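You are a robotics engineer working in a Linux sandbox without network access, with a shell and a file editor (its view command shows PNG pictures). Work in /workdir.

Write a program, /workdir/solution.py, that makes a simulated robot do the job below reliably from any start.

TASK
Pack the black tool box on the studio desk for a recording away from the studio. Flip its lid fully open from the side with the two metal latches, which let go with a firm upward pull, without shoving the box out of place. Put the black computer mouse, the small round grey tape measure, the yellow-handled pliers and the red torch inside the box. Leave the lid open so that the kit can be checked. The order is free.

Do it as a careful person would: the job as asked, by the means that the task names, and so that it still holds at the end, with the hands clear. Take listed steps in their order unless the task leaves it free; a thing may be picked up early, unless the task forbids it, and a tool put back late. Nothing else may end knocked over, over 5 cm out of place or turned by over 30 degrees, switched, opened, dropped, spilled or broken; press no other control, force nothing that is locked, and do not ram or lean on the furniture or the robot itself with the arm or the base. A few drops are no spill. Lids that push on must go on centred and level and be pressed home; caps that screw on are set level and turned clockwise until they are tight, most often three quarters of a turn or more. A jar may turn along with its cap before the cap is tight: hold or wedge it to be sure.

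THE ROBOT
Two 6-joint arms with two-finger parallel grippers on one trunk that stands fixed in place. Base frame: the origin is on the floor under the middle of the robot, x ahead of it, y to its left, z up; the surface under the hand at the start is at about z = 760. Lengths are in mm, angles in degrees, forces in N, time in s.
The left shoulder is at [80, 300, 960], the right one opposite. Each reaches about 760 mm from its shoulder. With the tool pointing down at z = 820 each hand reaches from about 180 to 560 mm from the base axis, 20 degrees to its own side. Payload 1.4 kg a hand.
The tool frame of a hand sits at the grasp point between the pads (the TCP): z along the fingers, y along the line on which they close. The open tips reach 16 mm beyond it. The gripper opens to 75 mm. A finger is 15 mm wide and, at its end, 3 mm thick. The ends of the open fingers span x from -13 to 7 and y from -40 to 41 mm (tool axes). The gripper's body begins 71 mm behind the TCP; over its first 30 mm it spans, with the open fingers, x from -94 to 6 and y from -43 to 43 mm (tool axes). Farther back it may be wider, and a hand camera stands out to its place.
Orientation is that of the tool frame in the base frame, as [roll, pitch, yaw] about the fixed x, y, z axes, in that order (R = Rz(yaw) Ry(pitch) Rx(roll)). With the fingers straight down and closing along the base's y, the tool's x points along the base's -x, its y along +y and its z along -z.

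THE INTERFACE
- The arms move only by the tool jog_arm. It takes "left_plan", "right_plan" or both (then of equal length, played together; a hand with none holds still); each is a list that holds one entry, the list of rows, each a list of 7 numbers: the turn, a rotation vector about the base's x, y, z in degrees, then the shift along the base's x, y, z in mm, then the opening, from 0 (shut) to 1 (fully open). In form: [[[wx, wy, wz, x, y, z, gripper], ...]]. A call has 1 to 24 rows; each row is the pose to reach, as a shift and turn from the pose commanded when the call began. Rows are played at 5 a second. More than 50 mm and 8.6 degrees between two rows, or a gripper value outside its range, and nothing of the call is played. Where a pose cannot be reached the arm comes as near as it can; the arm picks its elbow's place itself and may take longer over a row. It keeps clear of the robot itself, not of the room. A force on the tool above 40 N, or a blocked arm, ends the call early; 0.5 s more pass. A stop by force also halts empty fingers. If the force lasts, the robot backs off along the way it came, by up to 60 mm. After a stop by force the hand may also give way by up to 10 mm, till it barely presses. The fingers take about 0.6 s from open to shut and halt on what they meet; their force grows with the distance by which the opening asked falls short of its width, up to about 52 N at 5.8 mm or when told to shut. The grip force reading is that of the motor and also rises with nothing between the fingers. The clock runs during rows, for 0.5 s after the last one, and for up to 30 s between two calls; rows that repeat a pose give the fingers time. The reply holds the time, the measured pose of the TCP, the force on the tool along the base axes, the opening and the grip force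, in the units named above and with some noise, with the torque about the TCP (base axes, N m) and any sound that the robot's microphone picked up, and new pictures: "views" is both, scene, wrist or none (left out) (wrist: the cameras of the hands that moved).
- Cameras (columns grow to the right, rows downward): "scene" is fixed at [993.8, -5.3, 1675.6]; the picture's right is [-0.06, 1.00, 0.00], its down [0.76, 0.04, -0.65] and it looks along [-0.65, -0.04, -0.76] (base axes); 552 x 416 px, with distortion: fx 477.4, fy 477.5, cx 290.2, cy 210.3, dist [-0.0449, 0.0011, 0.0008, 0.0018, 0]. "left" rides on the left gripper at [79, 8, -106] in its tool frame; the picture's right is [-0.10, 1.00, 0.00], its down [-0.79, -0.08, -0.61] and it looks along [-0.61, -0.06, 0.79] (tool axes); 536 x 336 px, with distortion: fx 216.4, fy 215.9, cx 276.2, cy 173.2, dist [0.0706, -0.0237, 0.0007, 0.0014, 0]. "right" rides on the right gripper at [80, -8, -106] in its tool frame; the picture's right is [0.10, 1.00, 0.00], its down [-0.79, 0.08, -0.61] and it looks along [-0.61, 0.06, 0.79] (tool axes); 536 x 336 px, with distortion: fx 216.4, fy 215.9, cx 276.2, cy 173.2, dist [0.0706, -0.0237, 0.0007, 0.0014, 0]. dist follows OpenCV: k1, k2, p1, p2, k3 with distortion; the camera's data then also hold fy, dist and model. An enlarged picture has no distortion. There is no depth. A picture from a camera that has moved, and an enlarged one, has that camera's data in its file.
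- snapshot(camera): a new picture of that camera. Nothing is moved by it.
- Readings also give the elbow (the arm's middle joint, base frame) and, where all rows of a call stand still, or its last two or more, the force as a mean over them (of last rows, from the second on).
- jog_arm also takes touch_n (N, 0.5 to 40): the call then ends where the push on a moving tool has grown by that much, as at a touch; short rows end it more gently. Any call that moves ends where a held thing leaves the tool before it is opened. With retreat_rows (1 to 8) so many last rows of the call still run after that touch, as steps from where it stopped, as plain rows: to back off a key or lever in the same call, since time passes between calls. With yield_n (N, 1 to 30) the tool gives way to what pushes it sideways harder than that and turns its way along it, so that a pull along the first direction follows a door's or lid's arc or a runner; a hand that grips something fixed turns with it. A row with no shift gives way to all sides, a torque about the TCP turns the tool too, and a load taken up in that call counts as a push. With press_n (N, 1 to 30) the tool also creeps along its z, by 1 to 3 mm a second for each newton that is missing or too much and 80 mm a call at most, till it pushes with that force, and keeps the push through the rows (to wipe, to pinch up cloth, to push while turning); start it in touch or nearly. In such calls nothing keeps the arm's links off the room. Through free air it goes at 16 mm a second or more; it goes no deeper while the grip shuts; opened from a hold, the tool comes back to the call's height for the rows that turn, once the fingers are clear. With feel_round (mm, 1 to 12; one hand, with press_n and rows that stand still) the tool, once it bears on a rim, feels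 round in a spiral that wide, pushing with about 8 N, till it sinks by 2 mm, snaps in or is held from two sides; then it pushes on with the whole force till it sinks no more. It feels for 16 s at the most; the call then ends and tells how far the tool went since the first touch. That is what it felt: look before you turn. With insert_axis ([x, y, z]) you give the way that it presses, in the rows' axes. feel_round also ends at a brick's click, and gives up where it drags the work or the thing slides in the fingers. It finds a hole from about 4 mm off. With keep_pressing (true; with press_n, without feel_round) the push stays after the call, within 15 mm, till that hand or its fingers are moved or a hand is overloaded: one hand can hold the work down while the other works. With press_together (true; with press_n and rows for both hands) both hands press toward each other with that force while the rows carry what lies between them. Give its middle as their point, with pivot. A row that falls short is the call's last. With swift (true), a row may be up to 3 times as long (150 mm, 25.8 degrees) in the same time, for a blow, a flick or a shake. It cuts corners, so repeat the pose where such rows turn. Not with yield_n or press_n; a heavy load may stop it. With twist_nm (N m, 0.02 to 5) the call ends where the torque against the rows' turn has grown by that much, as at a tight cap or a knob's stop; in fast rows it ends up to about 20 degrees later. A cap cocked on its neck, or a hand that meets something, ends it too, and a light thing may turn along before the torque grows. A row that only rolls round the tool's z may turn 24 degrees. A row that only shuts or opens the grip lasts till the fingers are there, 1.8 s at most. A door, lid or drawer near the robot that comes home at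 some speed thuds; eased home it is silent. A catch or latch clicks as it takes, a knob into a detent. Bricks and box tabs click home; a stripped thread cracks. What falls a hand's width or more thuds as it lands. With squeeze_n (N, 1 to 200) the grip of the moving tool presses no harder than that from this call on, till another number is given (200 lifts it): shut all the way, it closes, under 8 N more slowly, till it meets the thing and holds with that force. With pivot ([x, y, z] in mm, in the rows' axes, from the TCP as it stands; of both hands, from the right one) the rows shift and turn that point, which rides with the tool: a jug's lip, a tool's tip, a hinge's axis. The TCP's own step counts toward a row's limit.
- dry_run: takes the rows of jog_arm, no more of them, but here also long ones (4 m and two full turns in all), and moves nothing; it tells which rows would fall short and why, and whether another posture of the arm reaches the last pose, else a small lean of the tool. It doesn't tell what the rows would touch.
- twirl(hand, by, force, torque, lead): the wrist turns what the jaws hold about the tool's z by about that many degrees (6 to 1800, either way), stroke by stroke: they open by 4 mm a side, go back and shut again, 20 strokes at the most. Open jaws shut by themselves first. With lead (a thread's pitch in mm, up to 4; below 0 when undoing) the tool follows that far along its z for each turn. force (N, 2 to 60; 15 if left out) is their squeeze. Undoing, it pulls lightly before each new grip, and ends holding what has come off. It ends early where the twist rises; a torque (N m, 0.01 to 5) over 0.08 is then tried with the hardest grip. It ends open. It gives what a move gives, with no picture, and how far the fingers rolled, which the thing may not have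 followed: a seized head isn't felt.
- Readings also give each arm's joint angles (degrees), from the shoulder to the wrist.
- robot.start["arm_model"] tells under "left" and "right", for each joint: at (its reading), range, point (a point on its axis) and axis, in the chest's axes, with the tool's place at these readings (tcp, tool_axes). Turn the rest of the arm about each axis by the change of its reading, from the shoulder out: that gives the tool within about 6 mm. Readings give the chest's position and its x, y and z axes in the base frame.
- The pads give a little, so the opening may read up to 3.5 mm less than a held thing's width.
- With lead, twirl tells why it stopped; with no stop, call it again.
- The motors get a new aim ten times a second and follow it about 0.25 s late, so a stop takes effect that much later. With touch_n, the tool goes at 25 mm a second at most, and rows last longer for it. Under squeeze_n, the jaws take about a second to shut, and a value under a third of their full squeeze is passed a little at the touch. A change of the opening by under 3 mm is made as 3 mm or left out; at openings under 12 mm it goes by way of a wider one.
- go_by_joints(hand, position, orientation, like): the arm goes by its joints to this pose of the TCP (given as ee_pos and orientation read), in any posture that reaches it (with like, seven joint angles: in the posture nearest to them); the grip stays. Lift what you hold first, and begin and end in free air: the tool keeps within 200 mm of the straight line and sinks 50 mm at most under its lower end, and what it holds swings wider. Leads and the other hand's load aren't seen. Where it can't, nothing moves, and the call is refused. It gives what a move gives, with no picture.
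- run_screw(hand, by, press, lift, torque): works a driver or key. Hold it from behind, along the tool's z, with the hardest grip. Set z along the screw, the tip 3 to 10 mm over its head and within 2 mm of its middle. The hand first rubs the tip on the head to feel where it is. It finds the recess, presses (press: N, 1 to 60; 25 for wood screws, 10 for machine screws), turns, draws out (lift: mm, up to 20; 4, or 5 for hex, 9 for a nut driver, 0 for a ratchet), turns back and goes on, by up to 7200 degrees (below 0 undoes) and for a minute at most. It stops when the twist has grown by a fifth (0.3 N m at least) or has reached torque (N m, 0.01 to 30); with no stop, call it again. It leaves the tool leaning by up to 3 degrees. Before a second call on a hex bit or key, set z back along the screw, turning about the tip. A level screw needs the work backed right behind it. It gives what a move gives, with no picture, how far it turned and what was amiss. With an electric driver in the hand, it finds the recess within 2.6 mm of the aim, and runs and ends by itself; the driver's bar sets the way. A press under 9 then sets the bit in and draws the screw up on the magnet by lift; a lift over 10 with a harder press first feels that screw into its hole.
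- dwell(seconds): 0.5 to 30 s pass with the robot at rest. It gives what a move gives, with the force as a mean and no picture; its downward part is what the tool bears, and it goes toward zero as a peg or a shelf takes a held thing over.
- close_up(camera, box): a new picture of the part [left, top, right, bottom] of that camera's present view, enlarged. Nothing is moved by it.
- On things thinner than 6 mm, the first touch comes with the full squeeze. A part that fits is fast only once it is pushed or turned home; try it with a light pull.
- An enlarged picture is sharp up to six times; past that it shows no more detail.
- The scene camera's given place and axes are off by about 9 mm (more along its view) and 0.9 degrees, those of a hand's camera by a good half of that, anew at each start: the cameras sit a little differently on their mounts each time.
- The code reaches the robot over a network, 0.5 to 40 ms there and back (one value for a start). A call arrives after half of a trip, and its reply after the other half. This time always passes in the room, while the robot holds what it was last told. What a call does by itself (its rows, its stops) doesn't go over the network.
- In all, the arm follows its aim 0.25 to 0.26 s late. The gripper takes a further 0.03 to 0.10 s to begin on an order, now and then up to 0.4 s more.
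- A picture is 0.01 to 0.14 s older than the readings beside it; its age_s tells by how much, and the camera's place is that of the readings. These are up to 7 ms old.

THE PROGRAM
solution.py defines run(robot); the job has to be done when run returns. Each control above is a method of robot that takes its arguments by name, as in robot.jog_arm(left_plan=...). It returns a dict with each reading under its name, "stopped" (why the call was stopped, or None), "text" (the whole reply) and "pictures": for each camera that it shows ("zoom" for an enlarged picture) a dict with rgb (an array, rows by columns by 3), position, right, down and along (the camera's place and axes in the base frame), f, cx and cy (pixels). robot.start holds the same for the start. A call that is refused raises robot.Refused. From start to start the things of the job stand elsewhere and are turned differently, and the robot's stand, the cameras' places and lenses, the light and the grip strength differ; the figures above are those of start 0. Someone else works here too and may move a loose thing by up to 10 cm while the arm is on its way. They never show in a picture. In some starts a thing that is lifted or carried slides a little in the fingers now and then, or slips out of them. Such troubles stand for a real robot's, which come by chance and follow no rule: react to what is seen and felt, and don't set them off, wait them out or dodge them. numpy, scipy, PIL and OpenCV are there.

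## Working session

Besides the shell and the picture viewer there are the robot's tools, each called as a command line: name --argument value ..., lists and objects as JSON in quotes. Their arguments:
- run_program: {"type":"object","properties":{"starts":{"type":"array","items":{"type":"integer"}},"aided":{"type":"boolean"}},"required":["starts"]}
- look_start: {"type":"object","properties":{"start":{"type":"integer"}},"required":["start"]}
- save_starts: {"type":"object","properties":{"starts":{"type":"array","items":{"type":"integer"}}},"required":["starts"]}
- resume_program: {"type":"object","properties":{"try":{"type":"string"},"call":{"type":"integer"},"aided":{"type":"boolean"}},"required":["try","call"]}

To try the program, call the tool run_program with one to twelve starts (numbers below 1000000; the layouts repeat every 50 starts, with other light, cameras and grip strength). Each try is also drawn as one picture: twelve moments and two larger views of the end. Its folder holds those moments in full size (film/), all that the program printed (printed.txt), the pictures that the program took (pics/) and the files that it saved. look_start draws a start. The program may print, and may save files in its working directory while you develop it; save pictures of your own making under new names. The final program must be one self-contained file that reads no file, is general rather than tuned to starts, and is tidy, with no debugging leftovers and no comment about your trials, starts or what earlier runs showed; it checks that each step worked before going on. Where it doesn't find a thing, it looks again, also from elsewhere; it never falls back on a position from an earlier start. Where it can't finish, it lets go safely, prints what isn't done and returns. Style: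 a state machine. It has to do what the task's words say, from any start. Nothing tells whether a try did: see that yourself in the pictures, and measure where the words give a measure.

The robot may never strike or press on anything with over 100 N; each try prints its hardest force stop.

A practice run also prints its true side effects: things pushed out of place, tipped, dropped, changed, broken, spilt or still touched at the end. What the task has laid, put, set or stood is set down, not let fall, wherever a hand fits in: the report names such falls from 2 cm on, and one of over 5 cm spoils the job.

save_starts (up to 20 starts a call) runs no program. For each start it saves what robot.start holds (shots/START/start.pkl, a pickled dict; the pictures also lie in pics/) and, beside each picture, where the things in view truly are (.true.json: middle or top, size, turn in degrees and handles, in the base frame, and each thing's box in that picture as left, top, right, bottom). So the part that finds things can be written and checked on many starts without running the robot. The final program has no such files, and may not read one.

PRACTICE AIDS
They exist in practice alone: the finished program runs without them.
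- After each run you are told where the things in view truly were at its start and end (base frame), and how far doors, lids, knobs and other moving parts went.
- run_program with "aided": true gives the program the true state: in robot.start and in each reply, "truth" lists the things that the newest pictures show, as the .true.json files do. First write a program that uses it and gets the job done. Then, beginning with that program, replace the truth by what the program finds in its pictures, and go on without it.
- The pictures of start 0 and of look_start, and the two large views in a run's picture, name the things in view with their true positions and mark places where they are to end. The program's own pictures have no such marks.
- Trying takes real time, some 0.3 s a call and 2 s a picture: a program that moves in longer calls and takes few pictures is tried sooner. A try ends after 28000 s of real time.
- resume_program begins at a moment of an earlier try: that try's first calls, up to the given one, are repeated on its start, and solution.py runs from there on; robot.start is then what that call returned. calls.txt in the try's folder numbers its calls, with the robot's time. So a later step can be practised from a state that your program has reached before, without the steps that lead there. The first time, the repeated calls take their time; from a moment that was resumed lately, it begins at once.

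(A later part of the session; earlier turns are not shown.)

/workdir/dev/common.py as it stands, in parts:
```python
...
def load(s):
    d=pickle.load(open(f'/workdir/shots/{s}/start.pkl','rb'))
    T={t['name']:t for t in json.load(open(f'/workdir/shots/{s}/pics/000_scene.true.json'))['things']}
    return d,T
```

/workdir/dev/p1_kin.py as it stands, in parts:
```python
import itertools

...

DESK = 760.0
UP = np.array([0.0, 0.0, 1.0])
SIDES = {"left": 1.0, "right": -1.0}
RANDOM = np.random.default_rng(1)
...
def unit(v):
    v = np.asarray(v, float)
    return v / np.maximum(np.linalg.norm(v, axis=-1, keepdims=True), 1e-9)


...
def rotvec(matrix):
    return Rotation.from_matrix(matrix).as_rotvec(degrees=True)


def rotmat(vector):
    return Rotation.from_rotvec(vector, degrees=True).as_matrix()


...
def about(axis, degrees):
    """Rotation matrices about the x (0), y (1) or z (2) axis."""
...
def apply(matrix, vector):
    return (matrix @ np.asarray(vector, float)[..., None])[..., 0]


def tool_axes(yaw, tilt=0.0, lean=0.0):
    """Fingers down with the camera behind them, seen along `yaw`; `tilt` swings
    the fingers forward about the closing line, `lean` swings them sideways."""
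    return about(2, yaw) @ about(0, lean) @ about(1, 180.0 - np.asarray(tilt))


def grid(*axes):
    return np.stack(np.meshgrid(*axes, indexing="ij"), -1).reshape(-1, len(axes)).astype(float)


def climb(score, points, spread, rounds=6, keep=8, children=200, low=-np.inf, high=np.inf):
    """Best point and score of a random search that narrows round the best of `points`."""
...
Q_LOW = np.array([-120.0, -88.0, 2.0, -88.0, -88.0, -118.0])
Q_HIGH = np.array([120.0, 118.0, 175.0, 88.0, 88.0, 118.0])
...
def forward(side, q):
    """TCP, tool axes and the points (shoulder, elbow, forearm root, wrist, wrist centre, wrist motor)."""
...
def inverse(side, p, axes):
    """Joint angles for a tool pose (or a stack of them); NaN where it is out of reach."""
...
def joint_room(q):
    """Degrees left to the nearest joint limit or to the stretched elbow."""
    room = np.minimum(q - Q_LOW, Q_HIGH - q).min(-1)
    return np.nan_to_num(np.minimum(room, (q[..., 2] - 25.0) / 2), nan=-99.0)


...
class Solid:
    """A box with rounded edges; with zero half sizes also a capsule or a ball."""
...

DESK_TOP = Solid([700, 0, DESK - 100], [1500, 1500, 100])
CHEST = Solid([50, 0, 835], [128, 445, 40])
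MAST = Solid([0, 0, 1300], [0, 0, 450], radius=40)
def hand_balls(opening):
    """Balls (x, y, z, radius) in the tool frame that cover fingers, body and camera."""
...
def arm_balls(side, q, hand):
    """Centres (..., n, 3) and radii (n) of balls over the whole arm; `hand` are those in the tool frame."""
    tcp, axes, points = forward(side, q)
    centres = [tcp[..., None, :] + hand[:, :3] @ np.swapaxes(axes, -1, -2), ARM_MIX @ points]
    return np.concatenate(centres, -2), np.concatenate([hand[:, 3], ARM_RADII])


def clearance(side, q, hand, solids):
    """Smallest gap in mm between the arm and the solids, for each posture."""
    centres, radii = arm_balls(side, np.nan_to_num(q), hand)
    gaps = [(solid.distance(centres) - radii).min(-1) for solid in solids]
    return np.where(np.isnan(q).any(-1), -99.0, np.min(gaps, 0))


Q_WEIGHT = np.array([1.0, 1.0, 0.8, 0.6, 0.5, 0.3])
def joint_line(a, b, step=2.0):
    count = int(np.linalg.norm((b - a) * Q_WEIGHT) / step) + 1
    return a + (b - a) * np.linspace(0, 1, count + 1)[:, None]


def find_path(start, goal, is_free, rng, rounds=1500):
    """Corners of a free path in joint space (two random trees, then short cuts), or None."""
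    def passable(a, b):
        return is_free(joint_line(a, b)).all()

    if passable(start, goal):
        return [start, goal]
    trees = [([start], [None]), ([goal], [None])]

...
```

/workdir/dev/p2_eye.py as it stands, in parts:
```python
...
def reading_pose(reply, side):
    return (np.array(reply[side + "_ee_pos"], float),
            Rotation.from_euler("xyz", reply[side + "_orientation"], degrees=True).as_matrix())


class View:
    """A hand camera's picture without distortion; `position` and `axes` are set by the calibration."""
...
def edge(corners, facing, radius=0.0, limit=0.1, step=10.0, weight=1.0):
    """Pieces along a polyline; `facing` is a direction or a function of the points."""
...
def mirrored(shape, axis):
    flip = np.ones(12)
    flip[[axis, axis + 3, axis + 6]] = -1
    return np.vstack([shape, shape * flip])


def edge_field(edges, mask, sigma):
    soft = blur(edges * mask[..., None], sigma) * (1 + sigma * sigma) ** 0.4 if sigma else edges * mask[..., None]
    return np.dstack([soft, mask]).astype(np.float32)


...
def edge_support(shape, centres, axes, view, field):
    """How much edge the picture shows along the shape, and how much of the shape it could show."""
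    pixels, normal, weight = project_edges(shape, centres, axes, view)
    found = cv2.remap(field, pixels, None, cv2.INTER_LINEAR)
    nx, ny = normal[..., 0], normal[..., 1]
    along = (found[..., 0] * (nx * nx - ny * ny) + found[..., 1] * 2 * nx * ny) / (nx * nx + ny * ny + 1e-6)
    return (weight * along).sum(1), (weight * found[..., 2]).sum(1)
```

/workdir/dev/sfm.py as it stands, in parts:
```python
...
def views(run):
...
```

View /workdir/view/v.png

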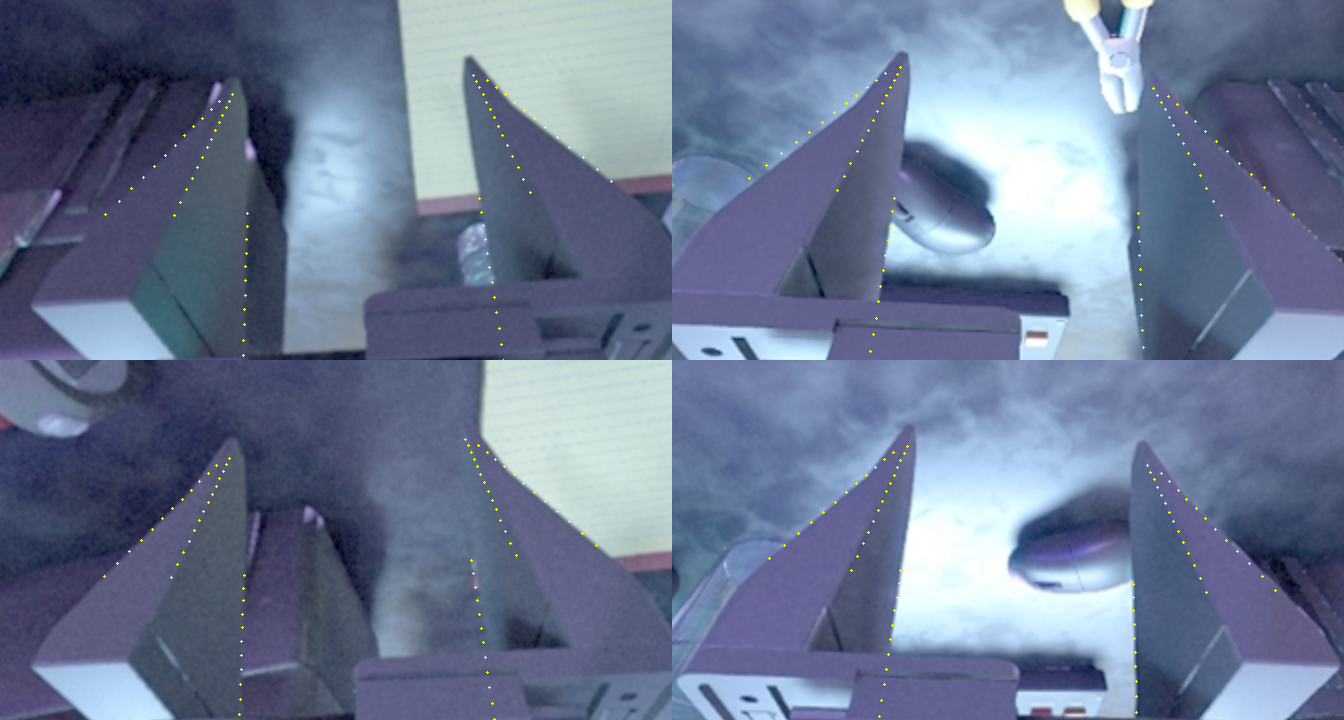

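```bash
cd /workdir/dev && cat > p2b_cal.py <<'E'


# ------------------------------------------------------------- calibration

FINGER_EDGES = mirrored(np.vstack([edge(line, (1, 0, 0), limit=-2, step=4) for line in (
    [(5.7, 37.5, 5), (11.2, 37.5, -50)], [(-14.1, 37.5, 5), (-39.8, 37.5, -35)], [(7, 42.9, -8), (7, 57.7, -45)])]), 1)


def camera_shift(views):
    """How far a hand's camera sits from its stated place, from the open fingers in its pictures."""
    edges = np.mean([view.edges("grey") for view in views], 0)
    camera = copy.copy(views[0])
    camera.position, camera.axes = camera.mount
    shifts = grid(*[np.arange(-12, 13, 2.4)] * 3)
    for sigma in (2.0, 0.0):
        field = edge_field(edges, np.ones_like(camera.mask), sigma)

        def score(x):
            found, shown = edge_support(FINGER_EDGES, x, np.tile(np.eye(3), (len(x), 1, 1)), camera, field)
            return found / shown

        shifts = climb(score, shifts, 1.5, children=100)[0][None]
    return -shifts[0]


def match_views(views):
    """Index pairs of views and the rays in which both see the same point."""
    features = [view.features() for view in views]
    rows = []
    for (i, (rays_a, marks_a)), (j, (rays_b, marks_b)) in itertools.combinations(enumerate(features), 2):
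        distance = np.sqrt(np.maximum(2 - 2 * marks_a @ marks_b.T, 0))
        nearest = distance.argmin(1)
        first, second = np.partition(distance, 1, axis=1)[:, :2].T
        good = (first < 0.78 * second) & (distance.argmin(0)[nearest] == np.arange(len(nearest)))
        if good.sum() < 10:
            continue
        a, b = rays_a[good], rays_b[nearest[good]]
        agree = cv2.findEssentialMat(a[:, :2].copy(), b[:, :2].copy(), np.eye(3), cv2.RANSAC, 0.999, 0.005)[1]
        if agree is not None and agree.sum() >= 10:
            rows += [(i, j, *a[k], *b[k]) for k in RANDOM.permutation(np.flatnonzero(agree))[:50]]
    rows = np.array(rows).reshape(-1, 8)
    return rows[:, :2].astype(int), unit(rows[:, 2:5]), unit(rows[:, 5:])


class Calibration:
    """What the readings of one arm are off by: its joints' zeros and its camera's seat."""

    SPREAD = np.array([2.0] * 6 + [0.5] * 3 + [0.8] * 3)
    PLAY = np.array([0.1, 0.12, 0.15, 0.25, 0.2, 0.2])

    def __init__(self):
        self.values, self.shift = np.zeros(12), np.zeros(3)

    def camera(self, view, values, play=0.0):
        tcp, tool, _ = forward(view.side, view.q + values[..., :6] + play)
        seat = tool @ rotmat(values[..., 6:9])
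        return tcp + apply(seat, view.mount[0] + self.shift + values[..., 9:]), seat @ view.mount[1]


def calibrate(views, calibrations):
    """Fit both arms' calibrations so that matched rays meet; returns how many of them do."""
    for side, calibration in calibrations.items():
        calibration.shift = camera_shift([view for view in views if view.side == side])
    pairs, rays_a, rays_b = match_views(views)
    first = {side: 12 * i for i, side in enumerate(calibrations)}
    spread = np.r_[np.tile(Calibration.SPREAD, 2), np.tile(Calibration.PLAY, len(views))]

    def cameras(x):
        poses = [calibrations[view.side].camera(view, x[:, first[view.side]:][:, :12], x[:, 24 + 6 * i:][:, :6])
                 for i, view in enumerate(views)]
        return (np.stack(part, 1) for part in zip(*poses))

    def misses(x):
        """Pixels by which each pair of rays misses, and by which their crossing lies off the desk."""
        position, axes = cameras(x)
        a, b = apply(axes[:, pairs[:, 0]], rays_a), apply(axes[:, pairs[:, 1]], rays_b)
        origin_a, origin_b = position[:, pairs[:, 0]], position[:, pairs[:, 1]]
        base = unit(origin_b - origin_a)
        normal_a, normal_b = np.cross(base, a), np.cross(base, b)
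        skew = (normal_a * b).sum(-1) / np.sqrt((normal_a ** 2 + normal_b ** 2).sum(-1) + 1e-12)
        spot = origin_a + a * ((DESK - origin_a[..., 2]) / np.minimum(a[..., 2], -0.05))[..., None]
        along = (np.cross(b, unit(spot - origin_b)) * unit(normal_b)).sum(-1)
        return views[0].focal[0] * np.concatenate([skew, along], -1)

    x = np.zeros(len(spread))
    for scale in (15, 8, 4, 2, 1, 0.7, 0.5, 0.5, 0.5, 0.5, 0.5, 0.5):
        trials = misses(x + np.vstack([0 * x, 0.01 * np.diag(spread)]))
        miss, slope = trials[0], (trials[1:] - trials[0]) / 0.01
        skew, along = np.split(miss, 2)
        weight = 1 / (scale ** 2 + skew ** 2) / (1 + (skew / (4 * scale)) ** 2)
        weight = np.r_[weight, weight * DESK_WEIGHT * (scale <= 1) / (1 + (along / 1.5) ** 2) ** 2]
        step = np.linalg.solve((slope * weight) @ slope.T + np.eye(len(x)), (slope * weight) @ miss + x / spread)
        x -= step * spread
    for side, calibration in calibrations.items():
        calibration.values = x[first[side]:][:12]
    for view, position, axes in zip(views, *(part[0] for part in cameras(x[None]))):
        view.position, view.axes = position, axes
    return int((abs(skew) < 1).sum())
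DESK_WEIGHT = 0.5
E
sed -i 's/^import itertools$/import copy\nimport itertools/' p1_kin.py
python3 - <<'E'
s=open('/workdir/dev/p1_kin.py').read()
s=s.replace("def find_path(start, goal, is_free, rng, rounds=1500):","def find_path(start, goal, is_free, rounds=1200):").replace("rng.","RANDOM.")
open('/workdir/dev/p1_kin.py','w').write(s)
E
cat > p3_arm.py <<'E'


# -------------------------------------------------------------------- arms

class Failed(Exception):
    """A step did not work; the state machine decides what follows."""


class Arm:
    """One arm, moved in true joint angles: the readings plus the calibration."""

    FRICTION = 0.3

    def __init__(self, robot, side):
        self.robot, self.side = robot, side
        self.reply = robot.start
        self.calibration = Calibration()
        self.aim = reading_pose(self.reply, side)
        self.goal = self.q
        self.heading, self.sag = np.zeros(6), np.zeros(6)
        self.opening, self.squeeze = OPEN, None
        self.load = np.zeros((0, 4))

    @property
    def q(self):
        return inverse(self.side, *reading_pose(self.reply, self.side)) + self.calibration.values[:6]

    @property
    def pose(self):
        return forward(self.side, self.q)[:2]

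    @property
    def width(self):
        return self.reply[self.side + "_gripper_width"]

    @property
    def balls(self):
        return np.vstack([hand_balls(max(self.opening, self.width)), self.load])

    def play(self, postures, **options):
        """Send the postures as rows, each a little ahead of the joints' friction; False after a stop."""
        poses = []
        for q in postures:
            self.heading = np.where(abs(q - self.goal) > 0.03, np.sign(q - self.goal), self.heading)
            self.goal = q
            order = q - self.calibration.values[:6] + self.sag + self.FRICTION * self.heading
            poses.append(forward(self.side, np.clip(order, Q_LOW - 1.5, Q_HIGH + 1.5))[:2])
        return self.send(poses, **options)

    def send(self, poses, **options):
        rows, last = [], self.aim
        for tcp, axes in poses:
            swing = rotvec(axes @ last[1].T)
            parts = int(max(np.linalg.norm(tcp - last[0]) / 48, np.linalg.norm(swing) / 8.4)) + 1
            rows += [(last[0] + (tcp - last[0]) * t, rotmat(swing * t) @ last[1]) for t in np.arange(1, parts + 1) / parts]
            last = (tcp, axes)
        if self.squeeze:
            options["squeeze_n"] = self.squeeze
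        for i in range(0, len(rows), 24):
            plan = [[*rotvec(axes @ self.aim[1].T), *(tcp - self.aim[0]), self.opening / OPEN] for tcp, axes in rows[i:i + 24]]
            self.reply = self.robot.jog_arm(**{self.side + "_plan": [np.round(plan, 4).tolist()]}, **options)
            if self.reply["stopped"]:
                self.aim, self.goal, self.sag = reading_pose(self.reply, self.side), self.q, np.zeros(6)
                return False
            self.aim = rows[i:i + 24][-1]
        return True

    def follow(self, line, step, **options):
        """Move along a dense line of postures, by about `step` mm a row."""
        tcp = forward(self.side, line)[0]
        length = np.maximum(np.linalg.norm(np.diff(tcp, axis=0), axis=1), 6.5 * np.linalg.norm(np.diff(line, axis=0) * 0.8, axis=1))
        run = np.r_[0, np.cumsum(length / np.broadcast_to(step, len(line))[1:] + 1e-9)]
        stops = np.linspace(0, run[-1], int(run[-1]) + 2)[1:]
        return self.play(np.stack([np.interp(stops, run, column) for column in line.T], 1), **options)

    def straight(self, tcp, axes=None, step=10.0, **options):
        start, start_axes, _ = forward(self.side, self.goal)
        t = np.linspace(0, 1, 25)[:, None]
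        swing = np.zeros(3) if axes is None else rotvec(axes @ start_axes.T)
        line = inverse(self.side, start + (tcp - start) * t, rotmat(swing * t) @ start_axes)
        reached = np.cumprod(joint_room(line) > -3).astype(bool)
        if reached.sum() < 2:
            raise Failed("a straight move is out of reach")
        return self.follow(line[reached], step, **options)

    def settle(self, tolerance=1.5):
        """In free air, work off what sag and friction leave between the goal and the readings."""
        for _ in range(4):
            if np.linalg.norm(self.pose[0] - forward(self.side, self.goal)[0]) < tolerance:
                break
            error = self.goal - self.q
            heading = np.where(abs(error) > 0.1, np.sign(error), self.heading)
            self.sag = np.clip(self.sag + np.where(heading == self.heading, 0.9, 0.5) * error, -4, 4)
            self.heading = heading
            self.play([self.goal])

    def grip(self, opening, squeeze=None):
        self.opening, self.squeeze = float(np.clip(opening, 0, OPEN)), squeeze or self.squeeze
        self.send([self.aim] * 4)

    def look(self):
        view = View(self.side, {**self.reply, "pictures": self.robot.snapshot(camera=self.side)["pictures"]})
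        view.position, view.axes = self.calibration.camera(view, self.calibration.values)
        return view

    def solids(self):
        """The arm as an obstacle to the other one."""
        hand = np.vstack([[(-20, 0, -20, 52), (-44, 0, -90, 68), (65, 0, -113, 42)], self.load])
        return [Balls(*arm_balls(self.side, self.q, hand))]

    def travel(self, goal, solids, margin=35.0):
        """Go round the solids to a posture, closer to them only near a tight start or goal."""
        start, balls = self.goal, self.balls
        ends = np.array([start, goal])
        tight = clearance(self.side, ends, balls, solids) - 2

        def is_free(q):
            away = np.linalg.norm((q[:, None] - ends) * Q_WEIGHT, axis=-1)
            needed = np.minimum(wanted, (tight + 0.03 * wanted * np.maximum(away - 2, 0)).min(1))
            return (clearance(self.side, q, balls, solids) > needed) & (joint_room(q) > min(0, joint_room(ends).min() - 1))

        for wanted in (margin, margin / 2, margin / 5):
            path = find_path(start, goal, is_free)
            if path:
                line = np.vstack([joint_line(a, b, 0.5) for a, b in zip(path, path[1:])])
                return self.follow(line, np.clip(clearance(self.side, line, balls, solids) * 0.8, 8, 40))
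        raise Failed("no free path for the %s arm" % self.side)
E
python3 - <<'E'
s=open('/workdir/dev/p1_kin.py').read()
s=s.replace("DESK = 760.0\n","DESK = 760.0\nOPEN = 75.0\n")
s=s.replace('''DESK_TOP = Solid(''','''class Balls:
    """Several balls as one obstacle."""

    def __init__(self, centres, radii):
        self.centres, self.radii = centres, radii

    def distance(self, points):
        squares = (points * points).sum(-1)[..., None] - 2 * points @ self.centres.T + (self.centres ** 2).sum(-1)
        return (np.sqrt(np.maximum(squares, 0)) - self.radii).min(-1)


DESK_TOP = Solid(''')
open('/workdir/dev/p1_kin.py','w').write(s)
E
cat > tail_log.py <<'E'


# ---- dev only
import pickle, time, traceback
np.set_printoptions(precision=1, suppress=True, linewidth=220)
class Logged:
    def __init__(s, r): s.r = r; s.start = r.start; s.Refused = r.Refused; s.log = []; s.T = {t['name']: t for t in r.start.get('truth', [])}; s.n = 0
    def __getattr__(s, name):
        def f(**kw):
            r = getattr(s.r, name)(**kw); s.n += 1; s.log.append((name, kw, dict(r)))
            s.T.update({t['name']: t for t in r.get('truth', [])})
            if r.get('stopped'): print('  call', s.n, 'STOP', r['stopped'])
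            for l in r.get('text', '').split('\n'):
                if 'sound' in l or 'hear' in l: print('  call', s.n, l)
            return r
        return f
    def save(s): pickle.dump((dict(s.start), s.log), open('log.pkl', 'wb'))
E
cat > probe_latch.py <<'E'
SURVEY = np.array([[-25,30,70,75,40,75],[-40,10,95,65,35,110],[-35,-5,110,80,35,100],[50,20,70,80,-5,60],[30,30,35,80,30,100],[40,-40,115,65,10,40],[-20,-40,95,75,20,-75],[45,5,105,45,-35,-95],[55,10,95,60,-40,-110],[30,30,65,75,-30,-65]],float)
PARK=np.array([-30,-10,90,75,0,0.])
def own(side,q): return q*np.array([-SIDES[side],1,1,1,-SIDES[side],-SIDES[side]])
def run(robot):
    robot=Logged(robot); arms={s:Arm(robot,s) for s in SIDES}; other={'left':'right','right':'left'}
    try:
        high=[Solid([700,0,760],[520,900,215]),CHEST,MAST]; views=[]
        for s,a in arms.items():
            views.append(View(s,robot.start)); p=a.pose[0]; a.straight([p[0],p[1],max(p[2],995)],step=30)
        for s,a in arms.items(): a.travel(own(s,PARK),high)
        for s,a in arms.items():
            for q in SURVEY:
                a.travel(own(s,q),high+arms[other[s]].solids(),20); views.append(a.look())
            a.travel(own(s,PARK),high+arms[other[s]].solids(),20)
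        t=time.time(); n=calibrate(views,{s:a.calibration for s,a in arms.items()}); print('matches',n,time.time()-t)
        for a in arms.values(): print(a.calibration.values,a.calibration.shift); a.goal=a.goal+a.calibration.values[:6]
        T=robot.T; c=np.array(T['tool box']['centre']); yaw=T['tool box']['yaw']; B=about(2,yaw); o=np.array([c[0],c[1],0.])
        body=Solid(o+[0,0,843],(200,104,84),B); bar=Solid(o+[0,0,940],(74,6,8),B,5); tum=np.array(T['tumbler']['centre']) if 'tumbler' in T else np.array([540,-460,806.])
        W=[DESK_TOP,CHEST,MAST,body,Solid([600,0,760],[450,900,75]),Solid(tum+[100,900,60],(0,0,75),radius=35)]; best=None
        for s in SIDES:
            def pose(x): return o+apply(B,np.c_[x[:,3],0*x[:,3],948+0*x[:,3]]),tool_axes(yaw+180*(x[:,0]>0),x[:,1],x[:,2])
            def sc(x):
                p,R=pose(x); q=inverse(s,p,R); q2=inverse(s,p+[0,0,50],R)
                return np.minimum(np.minimum(np.minimum(joint_room(q),joint_room(q2))*3,clearance(s,q,hand_balls(50)[8:],W)+15),25)-.2*abs(x[:,2])-.1*abs(x[:,3])
            lo,hi=[-1,-50,-25,-40],[1,55,25,40]; x,v=climb(sc,RANDOM.uniform(lo,hi,(4000,4)),[0,8,5,10],low=lo,high=hi)
            if best is None or v>best[0]: best=(v,s,x,[y[0] for y in pose(x[None])])
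        v,s,x,(p,R)=best; a=arms[s]; print('grasp',s,x,v)
        a.opening=50.; a.travel(inverse(s,p+[0,0,45],R),W+[bar]+arms[other[s]].solids()); a.settle(); print('err',a.pose[0]-p)
        a.straight(p); a.settle(); print('err',a.pose[0]-p); a.look(); a.grip(0,25)
        def tr(tag):
            a.look() if tag!='' else None
            T=robot.T; print(tag,'dz %.1f'%(a.pose[0]-p)[2],(a.pose[0]-p)@B,'F',a.reply[s+'_force'],a.width,'lid',T['tool box lid']['now'],'box',(np.array(T['tool box']['centre'])-c)@B,T['tool box']['yaw']-yaw,T['tool box']['tilt'])
        tr('grip'); p0,R0=a.aim; z0=a.pose[0][2]
        for k in range(1,16):
            a.send([(p0+[0,0,8*k-4],R0),(p0+[0,0,8*k],R0)]); tr('' if a.pose[0][2]-z0<6 else 'up%d'%k)
            if a.pose[0][2]-z0>28 or robot.T['tool box lid']['now']>5: break
        a.send([(p0+[0,0,8*j],R0) for j in range(k-1,-1,-1)]); tr('down')
        a.grip(50); a.straight(p+[0,0,45]); tr('end')
    except Exception: traceback.print_exc()
    finally: robot.save()
E
cat p1_kin.py p2_eye.py p2b_cal.py p3_arm.py tail_log.py probe_latch.py > ../solution.py
cat > t6.py <<'E'
exec(open('p1_kin.py').read()+open('p2_eye.py').read()+open('p2b_cal.py').read())
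import pickle,sys,time
np.set_printoptions(precision=1,suppress=True,linewidth=200)
def getviews(run):
    st,log=pickle.load(open(run+'/log.pkl','rb')); V=[]; last=st
    for r in [st]+[l[2] for l in log]:
        if 'left_ee_pos' in r: last=r
        for S in SIDES:
            if S in r.get('pictures',{}): V.append(View(S,{**last,'pictures':r['pictures']}))
    return V
if __name__=='__main__':
  for run in sys.argv[1:]:
    V=getviews(run)
    for DESK_WEIGHT in (0,.5):
        cal={s:Calibration() for s in SIDES}; t=time.time(); n=calibrate(V,cal); print(run,n,'%.1fs'%(time.time()-t))
        for s,c in cal.items():
            q=inverse(s,np.array([450,100*SIDES[s],780.]),tool_axes(0,15)); print(c.values,c.shift,forward(s,q+c.values[:6])[0]-forward(s,q)[0])
E
python3 t6.py ../runs/015_start1 ../runs/015_start10
```

```text
../runs/015_start1 1208 8.0s
[-0.8  0.7 -0.6 -2.8 -0.6  2.6 -0.6  0.2  0.3  0.1 -0.4 -0.5] [2.9 0.9 1.8] [  8.4 -11.6  -1.5]
[-1.1 -0.2  0.5 -1.5  0.9 -1.2 -0.1  0.   0.  -0.  -0.3  0.1] [-2.9 -0.2  5.8] [ 5.8 -4.3 -0.4]
../runs/015_start1 1203 7.9s
[-0.6  0.6 -0.  -3.2 -0.8  2.5 -0.6  0.3  0.3  0.1 -0.4 -0.2] [2.9 0.8 1.8] [  7.4 -10.1  -3. ]
[-1.2  0.1  0.8 -2.   0.9 -1.3 -0.  -0.1  0.   0.3 -0.3  0.1] [-2.9 -0.2  5.8] [ 5.6 -5.7 -3.5]
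../runs/015_start10 1388 7.7s
[-1.4  1.4 -0.4  1.8  2.5  0.7  0.1 -0.5  0.1 -1.  -0.2 -0. ] [4.5 1.6 0.5] [-10.    1.8  -8.7]
[-1.7  0.4  0.8  2.1  3.6 -2.6 -0.1 -0.1  0.1  0.2 -0.8 -0.3] [ 6.1 -0.8 -0.3] [-12.7 -10.7  -6. ]
../runs/015_start10 1382 7.6s
[-1.5  1.2 -0.2  1.6  2.5  0.6  0.2 -0.5  0.1 -1.2 -0.3 -0.2] [4.6 1.6 0.7] [-10.2   1.4  -8. ]
[-1.6  0.4  0.9  2.   3.5 -2.7 -0.  -0.2  0.1  0.2 -1.  -0.4] [ 5.9 -0.7  0.4] [-12.7 -10.4  -6.1]
```

run_program --starts '[7,2]' --aided true

```text
start 7: the program ran to its end; ended at 127 s after 87 calls; force stops 0; side effects: tool box lid is still touched; picture: runs/017_start7/film.png
truly, at the start (base frame, mm): tool box lid middle [575.0, -3.0, 927.0], turned to -0.0 degrees (shut 0.0, open 105.0); computer mouse middle [576.0, -388.0, 779.0], turned -54.0 degrees; tool box middle [574.0, -3.0, 821.0], turned 89.0 degrees; tape measure middle [341.0, 234.0, 793.0], turned -109.0 degrees; pliers middle [399.0, -444.0, 768.0], turned -61.0 degrees; torch middle [325.0, 7.0, 782.0], turned -124.0 degrees; notepad middle [430.0, 430.0, 764.0], turned -90.0 degrees; water bottle middle [640.0, 390.0, 866.0], turned -90.0 degrees; tumbler middle [540.0, -510.0, 806.0], turned -90.0 degrees; lid middle [640.0, 390.0, 970.0], turned -90.0 degrees; controller record key middle [720.0, -284.0, 794.0], slid to -0.0 (shut 0.0, open 3.0); controller play key middle [720.0, -318.0, 794.0], slid to -0.0 (shut 0.0, open 3.0); controller arm key middle [720.0, -250.0, 794.0], slid to -0.0 (shut 0.0, open 3.0); controller stop key middle [720.0, -352.0, 794.0], slid to -0.0 (shut 0.0, open 3.0); controller undo key middle [720.0, -386.0, 794.0], slid to -0.0 (shut 0.0, open 3.0); controller bounce key middle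 [720.0, -420.0, 794.0], slid to -0.0 (shut 0.0, open 3.0)
truly, at the end (base frame, mm): tool box lid middle [566.0, -11.0, 927.0], turned to -0.0 degrees (shut 0.0, open 105.0); computer mouse middle [576.0, -388.0, 779.0], turned -54.0 degrees; tool box middle [565.0, -11.0, 822.0], turned 90.0 degrees; tape measure middle [341.0, 234.0, 793.0], turned -109.0 degrees; pliers middle [399.0, -444.0, 768.0], turned -61.0 degrees; torch middle [325.0, 7.0, 782.0], turned -124.0 degrees; interface speaker pair key middle [802.0, 37.0, 814.0], slid to -0.0 (shut 0.0, open 3.0); interface mute key middle [799.0, 72.0, 814.0], slid to -0.0 (shut 0.0, open 3.0); interface monitor knob middle [844.0, -45.0, 821.0], turned to 67.5 degrees (shut 0.0, open 270.0); audio interface middle [840.0, 0.0, 785.0], turned -85.0 degrees; controller arm key middle [720.0, -250.0, 794.0], slid to -0.0 (shut 0.0, open 3.0); notepad middle [430.0, 430.0, 764.0], turned -90.0 degrees; controller record key middle [720.0, -284.0, 794.0], slid to -0.0 (shut 0.0, open 3.0); lid middle [640.0, 390.0, 970.0], turned -90.0 degrees; controller play key middle [720.0, -318.0, 794.0], slid to -0.0 (shut 0.0, open 3.0); water bottle middle [640.0, 390.0, 866.0], turned -90.0 degrees
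truly, parts that move: tool box lid turns from 0 (shut) to 105 (open) degrees: -0 at the start, -0 to -0 on the way, -0 at the end; controller record key slides from 0 (shut) to 3 (open) mm: -0 at the start, -0 to -0 on the way, -0 at the end; controller play key slides from 0 (shut) to 3 (open) mm: -0 at the start, -0 to -0 on the way, -0 at the end; controller arm key slides from 0 (shut) to 3 (open) mm: -0 at the start, -0 to -0 on the way, -0 at the end; controller stop key slides from 0 (shut) to 3 (open) mm: -0 at the start, -0 to -0 on the way, -0 at the end; controller undo key slides from 0 (shut) to 3 (open) mm: -0 at the start, -0 to -0 on the way, -0 at the end; controller bounce key slides from 0 (shut) to 3 (open) mm: -0 at the start, -0 to -0 on the way, -0 at the end; interface mute key slides from 0 (shut) to 3 (open) mm: -0 at the start, -0 to -0 on the way, -0 at the end
matches 464 4.258464813232422
[-0.9 -0.4  0.6 -0.4  0.5  1.5 -0.6 -0.1 -0.  -0.8  0.4 -0.5] [ 3.9  3.1 -7.2]
[-2.2  0.2  0.5  1.9  2.4  3.9  0.5 -0.4  0.2 -0.1  0.1  0.1] [-3.4 -1.5  2.1]
grasp right [ -0.8  48.4 -18.2   0.1] 21.35073303930632
err [-2.8  0.2 39.2]
err [ 2.5  4.2 12.1]
grip dz 7.1 [3.4 3.9 7.1] F [0.0, -0.8, 9.2] 22.3 lid -0.0 box [ 0. -1.  1.] 0.0 0
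 dz 7.2 [3.  3.8 7.2] F [-8.7, -3.3, 4.5] 22.3 lid -0.0 box [ 0. -1.  1.] 0.0 0
 dz 7.9 [2.6 3.4 7.9] F [-5.0, -1.1, 2.5] 22.3 lid -0.0 box [ 0. -1.  1.] 0.0 0
 dz 8.2 [2.2 3.2 8.2] F [-8.3, -1.8, 0.3] 22.6 lid -0.0 box [ 0. -1.  1.] 0.0 0
 dz 8.8 [1.6 3.1 8.8] F [-4.8, -1.4, -0.6] 22.6 lid -0.0 box [ 0. -1.  1.] 0.0 0
 dz 9.8 [1.7 2.7 9.8] F [-3.9, -0.6, -1.9] 22.3 lid -0.0 box [ 0. -1.  1.] 0.0 0
 dz 10.5 [-0.6  5.1 10.5] F [-5.1, -0.3, -2.6] 22.3 lid -0.0 box [-2.  2.  1.] 0.0 0
 dz 11.0 [-3.3  7.  11. ] F [-13.3, -2.4, -6.2] 22.3 lid 0.0 box [-5.1  3.9  1. ] 1.0 0
 dz 12.2 [-5.7 10.4 12.2] F [-1.6, 1.0, -5.6] 22.1 lid -0.0 box [-8.1  6.9  1. ] 1.0 0
 dz 12.4 [-6.8 11.6 12.4] F [-7.3, -2.2, -7.0] 22.1 lid -0.0 box [-9.2  8.8  1. ] 1.0 0
up10 dz 13.4 [-9.6 14.8 13.4] F [-9.3, -3.2, -8.8] 22.1 lid 0.0 box [-12.2  12.8   1. ] 1.0 0
up11 dz 14.4 [-10.9  15.8  14.4] F [-8.7, -3.9, -9.5] 22.1 lid 0.0 box [-14.3  14.8   1. ] 2.0 0
up12 dz 17.2 [-12.8  18.   17.2] F [-2.6, -1.3, -8.7] 22.1 lid 0.0 box [-18.3  19.7   1. ] 2.0 0
up13 dz 16.9 [-14.3  19.8  16.9] F [-4.0, -1.2, -8.2] 22.1 lid 0.0 box [-20.4  21.6   1. ] 1.0 0
up14 dz 17.7 [-15.2  20.1  17.7] F [3.9, 3.2, -5.3] 22.1 lid 0.0 box [-20.4  22.6   1. ] 1.0 0
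up15 dz nan [nan nan nan] F [3.4, 2.8, -5.8] 22.1 lid -0.0 box [-20.4  22.6   1. ] 1.0 0
down dz 5.0 [-2.9 14.   5. ] F [-2.6, -4.1, 15.8] 22.3 lid -0.0 box [-8.2  8.9  1. ] 1.0 0
end dz 12.2 [-3.1  9.6 12.2] F [-6.2, -1.8, 1.7] 50.2 lid -0.0 box [-8.2  8.9  1. ] 1.0 0

start 2: the program ran to its end; ended at 119 s after 78 calls; force stops 0; side effects: none; picture: runs/017_start2/film.png
truly, at the start (base frame, mm): tool box lid middle [506.0, 162.0, 927.0], turned to -0.0 degrees (shut 0.0, open 105.0); computer mouse middle [485.0, -286.0, 779.0], turned 62.0 degrees; tool box middle [507.0, 162.0, 821.0], turned -91.0 degrees; tape measure middle [346.0, 154.0, 793.0], turned 102.0 degrees; pliers middle [356.0, -344.0, 768.0], turned -103.0 degrees; torch middle [273.0, -120.0, 782.0], turned 125.0 degrees; tumbler middle [540.0, -460.0, 806.0], turned -90.0 degrees; notepad middle [430.0, 480.0, 764.0], turned -90.0 degrees; mug middle [570.0, -580.0, 807.0], turned -30.0 degrees; controller stop key middle [720.0, -302.0, 794.0], slid to -0.0 (shut 0.0, open 3.0); controller play key middle [720.0, -268.0, 794.0], slid to -0.0 (shut 0.0, open 3.0); controller undo key middle [720.0, -336.0, 794.0], slid to -0.0 (shut 0.0, open 3.0); controller record key middle [720.0, -234.0, 794.0], slid to -0.0 (shut 0.0, open 3.0); controller bounce key middle [720.0, -370.0, 794.0], slid to -0.0 (shut 0.0, open 3.0); controller arm key middle [720.0, -200.0, 794.0], slid to -0.0 (shut 0.0, open 3.0); water bottle middle [640.0, 440.0, 866.0], turned -90.0 degrees
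truly, at the end (base frame, mm): tool box lid middle [507.0, 166.0, 927.0], turned to -0.0 degrees (shut 0.0, open 105.0); computer mouse middle [485.0, -286.0, 779.0], turned 62.0 degrees; tool box middle [508.0, 166.0, 822.0], turned -93.0 degrees; tape measure middle [346.0, 154.0, 793.0], turned 102.0 degrees; pliers middle [356.0, -344.0, 768.0], turned -103.0 degrees; torch middle [273.0, -120.0, 782.0], turned 125.0 degrees; interface mute key middle [799.0, 122.0, 814.0], slid to -0.0 (shut 0.0, open 3.0); interface speaker pair key middle [802.0, 87.0, 814.0], slid to -0.0 (shut 0.0, open 3.0); tumbler middle [540.0, -460.0, 806.0], turned -90.0 degrees; audio interface middle [840.0, 50.0, 785.0], turned -85.0 degrees; notepad middle [430.0, 480.0, 764.0], turned -90.0 degrees; interface monitor knob middle [844.0, 5.0, 821.0], turned to 67.5 degrees (shut 0.0, open 270.0); mug middle [570.0, -580.0, 807.0], turned -30.0 degrees
truly, parts that move: tool box lid turns from 0 (shut) to 105 (open) degrees: -0 at the start, -0 to 8.1 on the way, -0 at the end; controller stop key slides from 0 (shut) to 3 (open) mm: -0 at the start, -0 to -0 on the way, -0 at the end; controller play key slides from 0 (shut) to 3 (open) mm: -0 at the start, -0 to -0 on the way, -0 at the end; controller undo key slides from 0 (shut) to 3 (open) mm: -0 at the start, -0 to -0 on the way, -0 at the end; controller record key slides from 0 (shut) to 3 (open) mm: -0 at the start, -0 to -0 on the way, -0 at the end; controller bounce key slides from 0 (shut) to 3 (open) mm: -0 at the start, -0 to -0 on the way, -0 at the end; controller arm key slides from 0 (shut) to 3 (open) mm: -0 at the start, -0 to -0 on the way, -0 at the end; interface mute key slides from 0 (shut) to 3 (open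) mm: -0 at the start, -0 to -0 on the way, -0 at the end
matches 1183 4.74810528755188
[ 1.9  0.2  0.8  2.2 -2.4 -0.5  0.3 -0.1 -0.2 -0.3  0.4 -0.2] [-0.1  2.3 -3.9]
[ 0.9  0.2  0.3 -0.8  0.9  1.6  0.2 -0.2  0.  -0.8  0.2 -0.2] [-3.8  5.4  7.3]
grasp left [  0.5 -37.4  -1.5   0.1] 24.68920294154372
err [-0.4  0.2 45.8]
err [ 1.8 -0.2  5.5]
grip dz 4.5 [ 0.7 -7.2  4.5] F [-5.8, 2.3, 5.9] 22.4 lid -0.0 box [-0.  1.  1.] 0.0 0
 dz 4.9 [ 0.8 -7.4  4.9] F [-10.0, 1.6, 2.3] 22.4 lid -0.0 box [-0.  1.  1.] 0.0 0
 dz 5.5 [ 0.7 -7.3  5.5] F [-6.7, 0.9, 0.9] 22.4 lid -0.0 box [-0.  1.  1.] 0.0 0
 dz 6.3 [ 1.  -7.5  6.3] F [-8.2, 1.3, -0.7] 22.4 lid -0.0 box [-0.  1.  1.] 0.0 0
 dz 7.2 [ 0.5 -7.3  7.2] F [-0.8, 0.7, -2.3] 22.4 lid 0.0 box [-0.  2.  1.] 0.0 0
 dz 7.7 [-0.5 -6.2  7.7] F [-4.3, -0.4, -3.8] 22.3 lid 0.0 box [-1.1  3.   1. ] 0.0 0
 dz 8.2 [-1.2 -6.3  8.2] F [-14.3, 0.1, -8.6] 22.1 lid 0.1 box [-2.1  3.   1. ] -1.0 0
 dz 9.2 [-2.9 -6.2  9.2] F [-9.3, -0.5, -9.0] 22.1 lid 0.1 box [-3.1  3.9  1. ] -1.0 0
 dz 9.9 [-5.8 -5.3  9.9] F [-9.3, -0.5, -11.0] 21.9 lid 0.1 box [-5.1  4.9  1. ] -2.0 0
 dz 10.3 [-7.7 -4.5 10.3] F [-8.8, -0.6, -12.9] 21.9 lid 0.1 box [-7.1  4.9  1. ] -2.0 0
up10 dz 10.9 [-9.4 -3.7 10.9] F [-13.8, -0.9, -16.2] 22.1 lid 0.1 box [-10.1   5.8   1. ] -3.0 0
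up11 dz 18.4 [-10.6  -2.5  18.4] F [-4.3, 0.1, -11.0] 21.9 lid 3.9 box [-11.    1.8   1. ] -2.0 0
up12 dz 27.1 [-10.3  -0.2  27.1] F [-13.0, -0.1, -15.6] 22.3 lid 8.1 box [-11.   -0.2   1. ] -2.0 0
  call 74 heard: click
down dz 6.8 [-3.3 -7.1  6.8] F [1.3, 6.5, 11.3] 21.9 lid -0.0 box [-5.   1.9  1. ] -2.0 0
end dz 23.7 [ 0.2 -4.  23.7] F [-4.1, 0.0, -0.7] 50.0 lid -0.0 box [-4.   0.9  1. ] -2.0 0
```

```bash
cd /workdir/dev
cat > t7.py <<'E'
exec(open('p1_kin.py').read()+open('p2_eye.py').read())
import pickle,sys
np.set_printoptions(precision=2,suppress=True,linewidth=200)
def jac(S,q):
    p,R,_=forward(S,q); P,RR,_=forward(S,q+.01*np.eye(6))
    return np.c_[(P-p)/1000/np.radians(.01),rotvec(RR@R.T)/.01]
for run in sys.argv[1:]:
    st,log=pickle.load(open(run+'/log.pkl','rb'))
    for S in SIDES:
        aim=reading_pose(st,S); D=[]
        for n,kw,r in log:
            if S+'_plan' in kw:
                W=np.array(kw[S+'_plan'][0]); aim=(aim[0]+W[-1,3:6],rotmat(W[-1,:3])@aim[1])
                qr=inverse(S,*reading_pose(r,S)); qc=inverse(S,*aim)
                if not np.isnan(qr+qc).any(): D.append(np.r_[np.radians(qc-qr),-jac(S,qr)@np.r_[r[S+'_force'],r[S+'_torque']]])
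        D=np.array(D); k=(D[:,:6]*D[:,6:]).sum(0)/(D[:,:6]**2).sum(0)
        print(run,S,'k',k,'res',(D[:,6:]-k*D[:,:6]).std(0),'max dq',np.degrees(abs(D[:,:6]).max(0)))
        if abs(D[:,:6]).max()>.1: print(np.c_[np.degrees(D[:,:6]),D[:,6:]][-19:])
E
python3 t7.py ../runs/017_start7 ../runs/017_start2
```

```text
../runs/017_start7 left k [118.31 -16.02  30.76  14.85  -3.88  10.41] res [0.54 0.52 1.25 0.96 0.2  0.18] max dq [0.3  0.88 1.41 1.02 0.74 0.74]
../runs/017_start7 right k [108.03  61.94  20.97  -4.41  10.32  17.19] res [0.85 1.56 2.33 1.45 0.26 0.28] max dq [0.48 6.08 7.34 9.59 4.44 0.75]
[[-0.31  1.08  1.59  2.77 -1.36  0.11  0.91  3.04  3.57  2.24  0.17  0.34]
 [ 0.05  2.26  0.79  3.97 -2.06 -0.42 -0.67  1.93 -0.15 -1.04 -0.66 -0.35]
 [-0.29  3.08  1.2   4.   -2.45 -0.09 -0.09  3.82  2.65  0.92 -0.44 -0.06]
 [ 0.05  3.82  1.69  5.3  -2.77 -0.01  0.09  5.05  3.59  1.33 -0.51  0.06]
 [ 0.02  3.63  1.74  3.58 -3.3  -0.29  0.54  5.15  3.35  1.03 -0.38 -0.12]
 [ 0.05  3.15  0.98  4.46 -3.28 -0.32 -0.89  2.7   0.14 -1.07 -0.83 -0.52]
 [ 0.01  2.66  0.44  5.1  -2.92 -0.27 -0.83  1.48  0.1  -0.59 -0.63 -0.44]
 [-0.12  1.89  0.56  5.06 -2.24 -0.51 -1.5   0.46 -1.08 -1.3  -0.73 -0.48]
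 [-0.23  1.37  0.22  5.3  -1.63 -0.49 -0.63 -0.25 -1.   -0.96 -0.3  -0.36]
 [-0.37  0.73  0.18  5.38 -1.08 -0.4  -0.66 -0.83 -1.11 -0.74 -0.2  -0.32]
 [-0.4   0.55 -0.5   4.98 -0.58 -0.37 -1.13 -1.16 -1.45 -0.96 -0.27 -0.37]
 [-0.36 -0.24  0.03  3.59 -0.18 -0.07 -2.54 -3.09 -4.01 -3.01 -0.62 -0.77]
 [-0.4  -0.02 -1.3   3.4   0.24 -0.04 -0.99 -3.   -2.02 -0.68 -0.15 -0.12]
 [-0.4  -0.6  -1.53  2.99  0.39  0.   -1.16 -3.79 -3.53 -2.23 -0.22 -0.37]
 [-0.37 -1.1  -1.46  1.58  0.66  0.27 -1.38 -4.8  -4.4  -2.92 -0.26 -0.41]
 [-0.36 -1.37 -2.19  1.41  0.9   0.27 -0.75 -5.06 -4.33 -2.82 -0.04 -0.4 ]
 [ 0.48  6.08 -2.77  4.73 -4.42 -0.75  1.24  8.5   4.86  0.88 -0.63 -0.16]
 [ 0.08  5.6  -2.85  9.59 -4.44 -0.66 -0.11  6.3   3.76  0.89 -0.82 -0.18]
 [ 0.03  4.29 -7.34  8.15 -2.05 -0.36 -1.03  0.97 -0.51 -1.08 -0.63 -0.34]]
../runs/017_start2 left k [ 41.81  92.28  92.71 -22.79  11.73  -8.8 ] res [1.04 1.26 1.02 0.87 0.21 0.27] max dq [1.46 2.92 3.4  3.64 5.82 1.14]
[[-0.74  1.22  1.98 -1.28  2.09 -0.22 -1.67  3.41  3.01  0.75  0.24  0.25]
 [-0.87  1.86  1.82 -0.72  2.69  0.37 -1.69  3.18  2.67  0.53  0.12  0.33]
 [-0.98  2.43  1.1   0.23  3.3   0.5  -0.69  2.82  1.3  -0.45  0.43  0.03]
 [-0.9   2.22  1.3  -2.67  3.13 -0.14 -0.31  2.41  0.21 -1.13  0.54 -0.08]
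 [-0.88  1.92  0.09 -1.24  3.11 -0.01  0.54  1.02 -1.39 -1.73  0.44 -0.3 ]
 [-0.74  1.35 -0.3  -0.67  2.47  0.26  0.21  0.67 -0.82 -0.91  0.38 -0.16]
 [-0.48  0.9  -0.67 -0.17  1.54  0.49  0.32 -0.16 -1.66 -1.35  0.04 -0.2 ]
 [-0.41  0.1  -0.67 -0.01  1.02  0.33 -0.63 -0.67 -0.42  0.17 -0.    0.15]
 [-0.28 -0.56 -0.72  0.4   0.01  0.5   0.46 -1.32 -1.47 -0.48 -0.18 -0.08]
 [-0.1  -0.74 -1.57  1.22 -1.11  0.87  1.67 -3.35 -4.56 -2.33 -0.66 -0.52]
 [-0.   -0.86 -2.33  2.02 -2.31  0.8   1.28 -3.64 -3.79 -1.52 -0.67 -0.31]
 [-0.14 -1.48 -2.5   2.28 -3.22  0.41  1.3  -4.49 -4.23 -1.51 -0.87 -0.35]
 [-0.08 -1.98 -2.85  2.74 -4.33  0.27  1.27 -5.22 -4.47 -1.3  -1.07 -0.38]
 [ 0.01 -2.64 -2.89  2.91 -5.44  0.02  2.26 -6.68 -6.14 -2.3  -1.35 -0.74]
 [-0.06 -2.92 -2.39  2.4  -5.74  0.36  0.63 -4.86 -3.53 -0.89 -1.09 -0.22]
 [-0.01 -2.2  -3.4   3.64 -5.82  0.66  1.97 -6.5  -5.86 -2.43 -1.46 -0.77]
 [-1.46  2.39  1.46 -3.02  3.3  -1.01 -2.64  4.53  2.81 -0.06  0.75 -0.1 ]
 [-1.35  2.67  0.86  0.21  3.12 -0.41 -1.8   3.76  2.58  0.23  0.59  0.01]
 [-0.27  0.74 -0.55  0.51  0.31 -0.15  0.68 -0.22 -0.9  -0.74  0.01 -0.26]]
../runs/017_start2 right k [ -8.75 -39.73  91.2  -79.93   2.74  13.26] res [0.61 0.39 0.69 0.88 0.1  0.17] max dq [0.49 1.32 1.79 0.68 0.77 0.65]
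```

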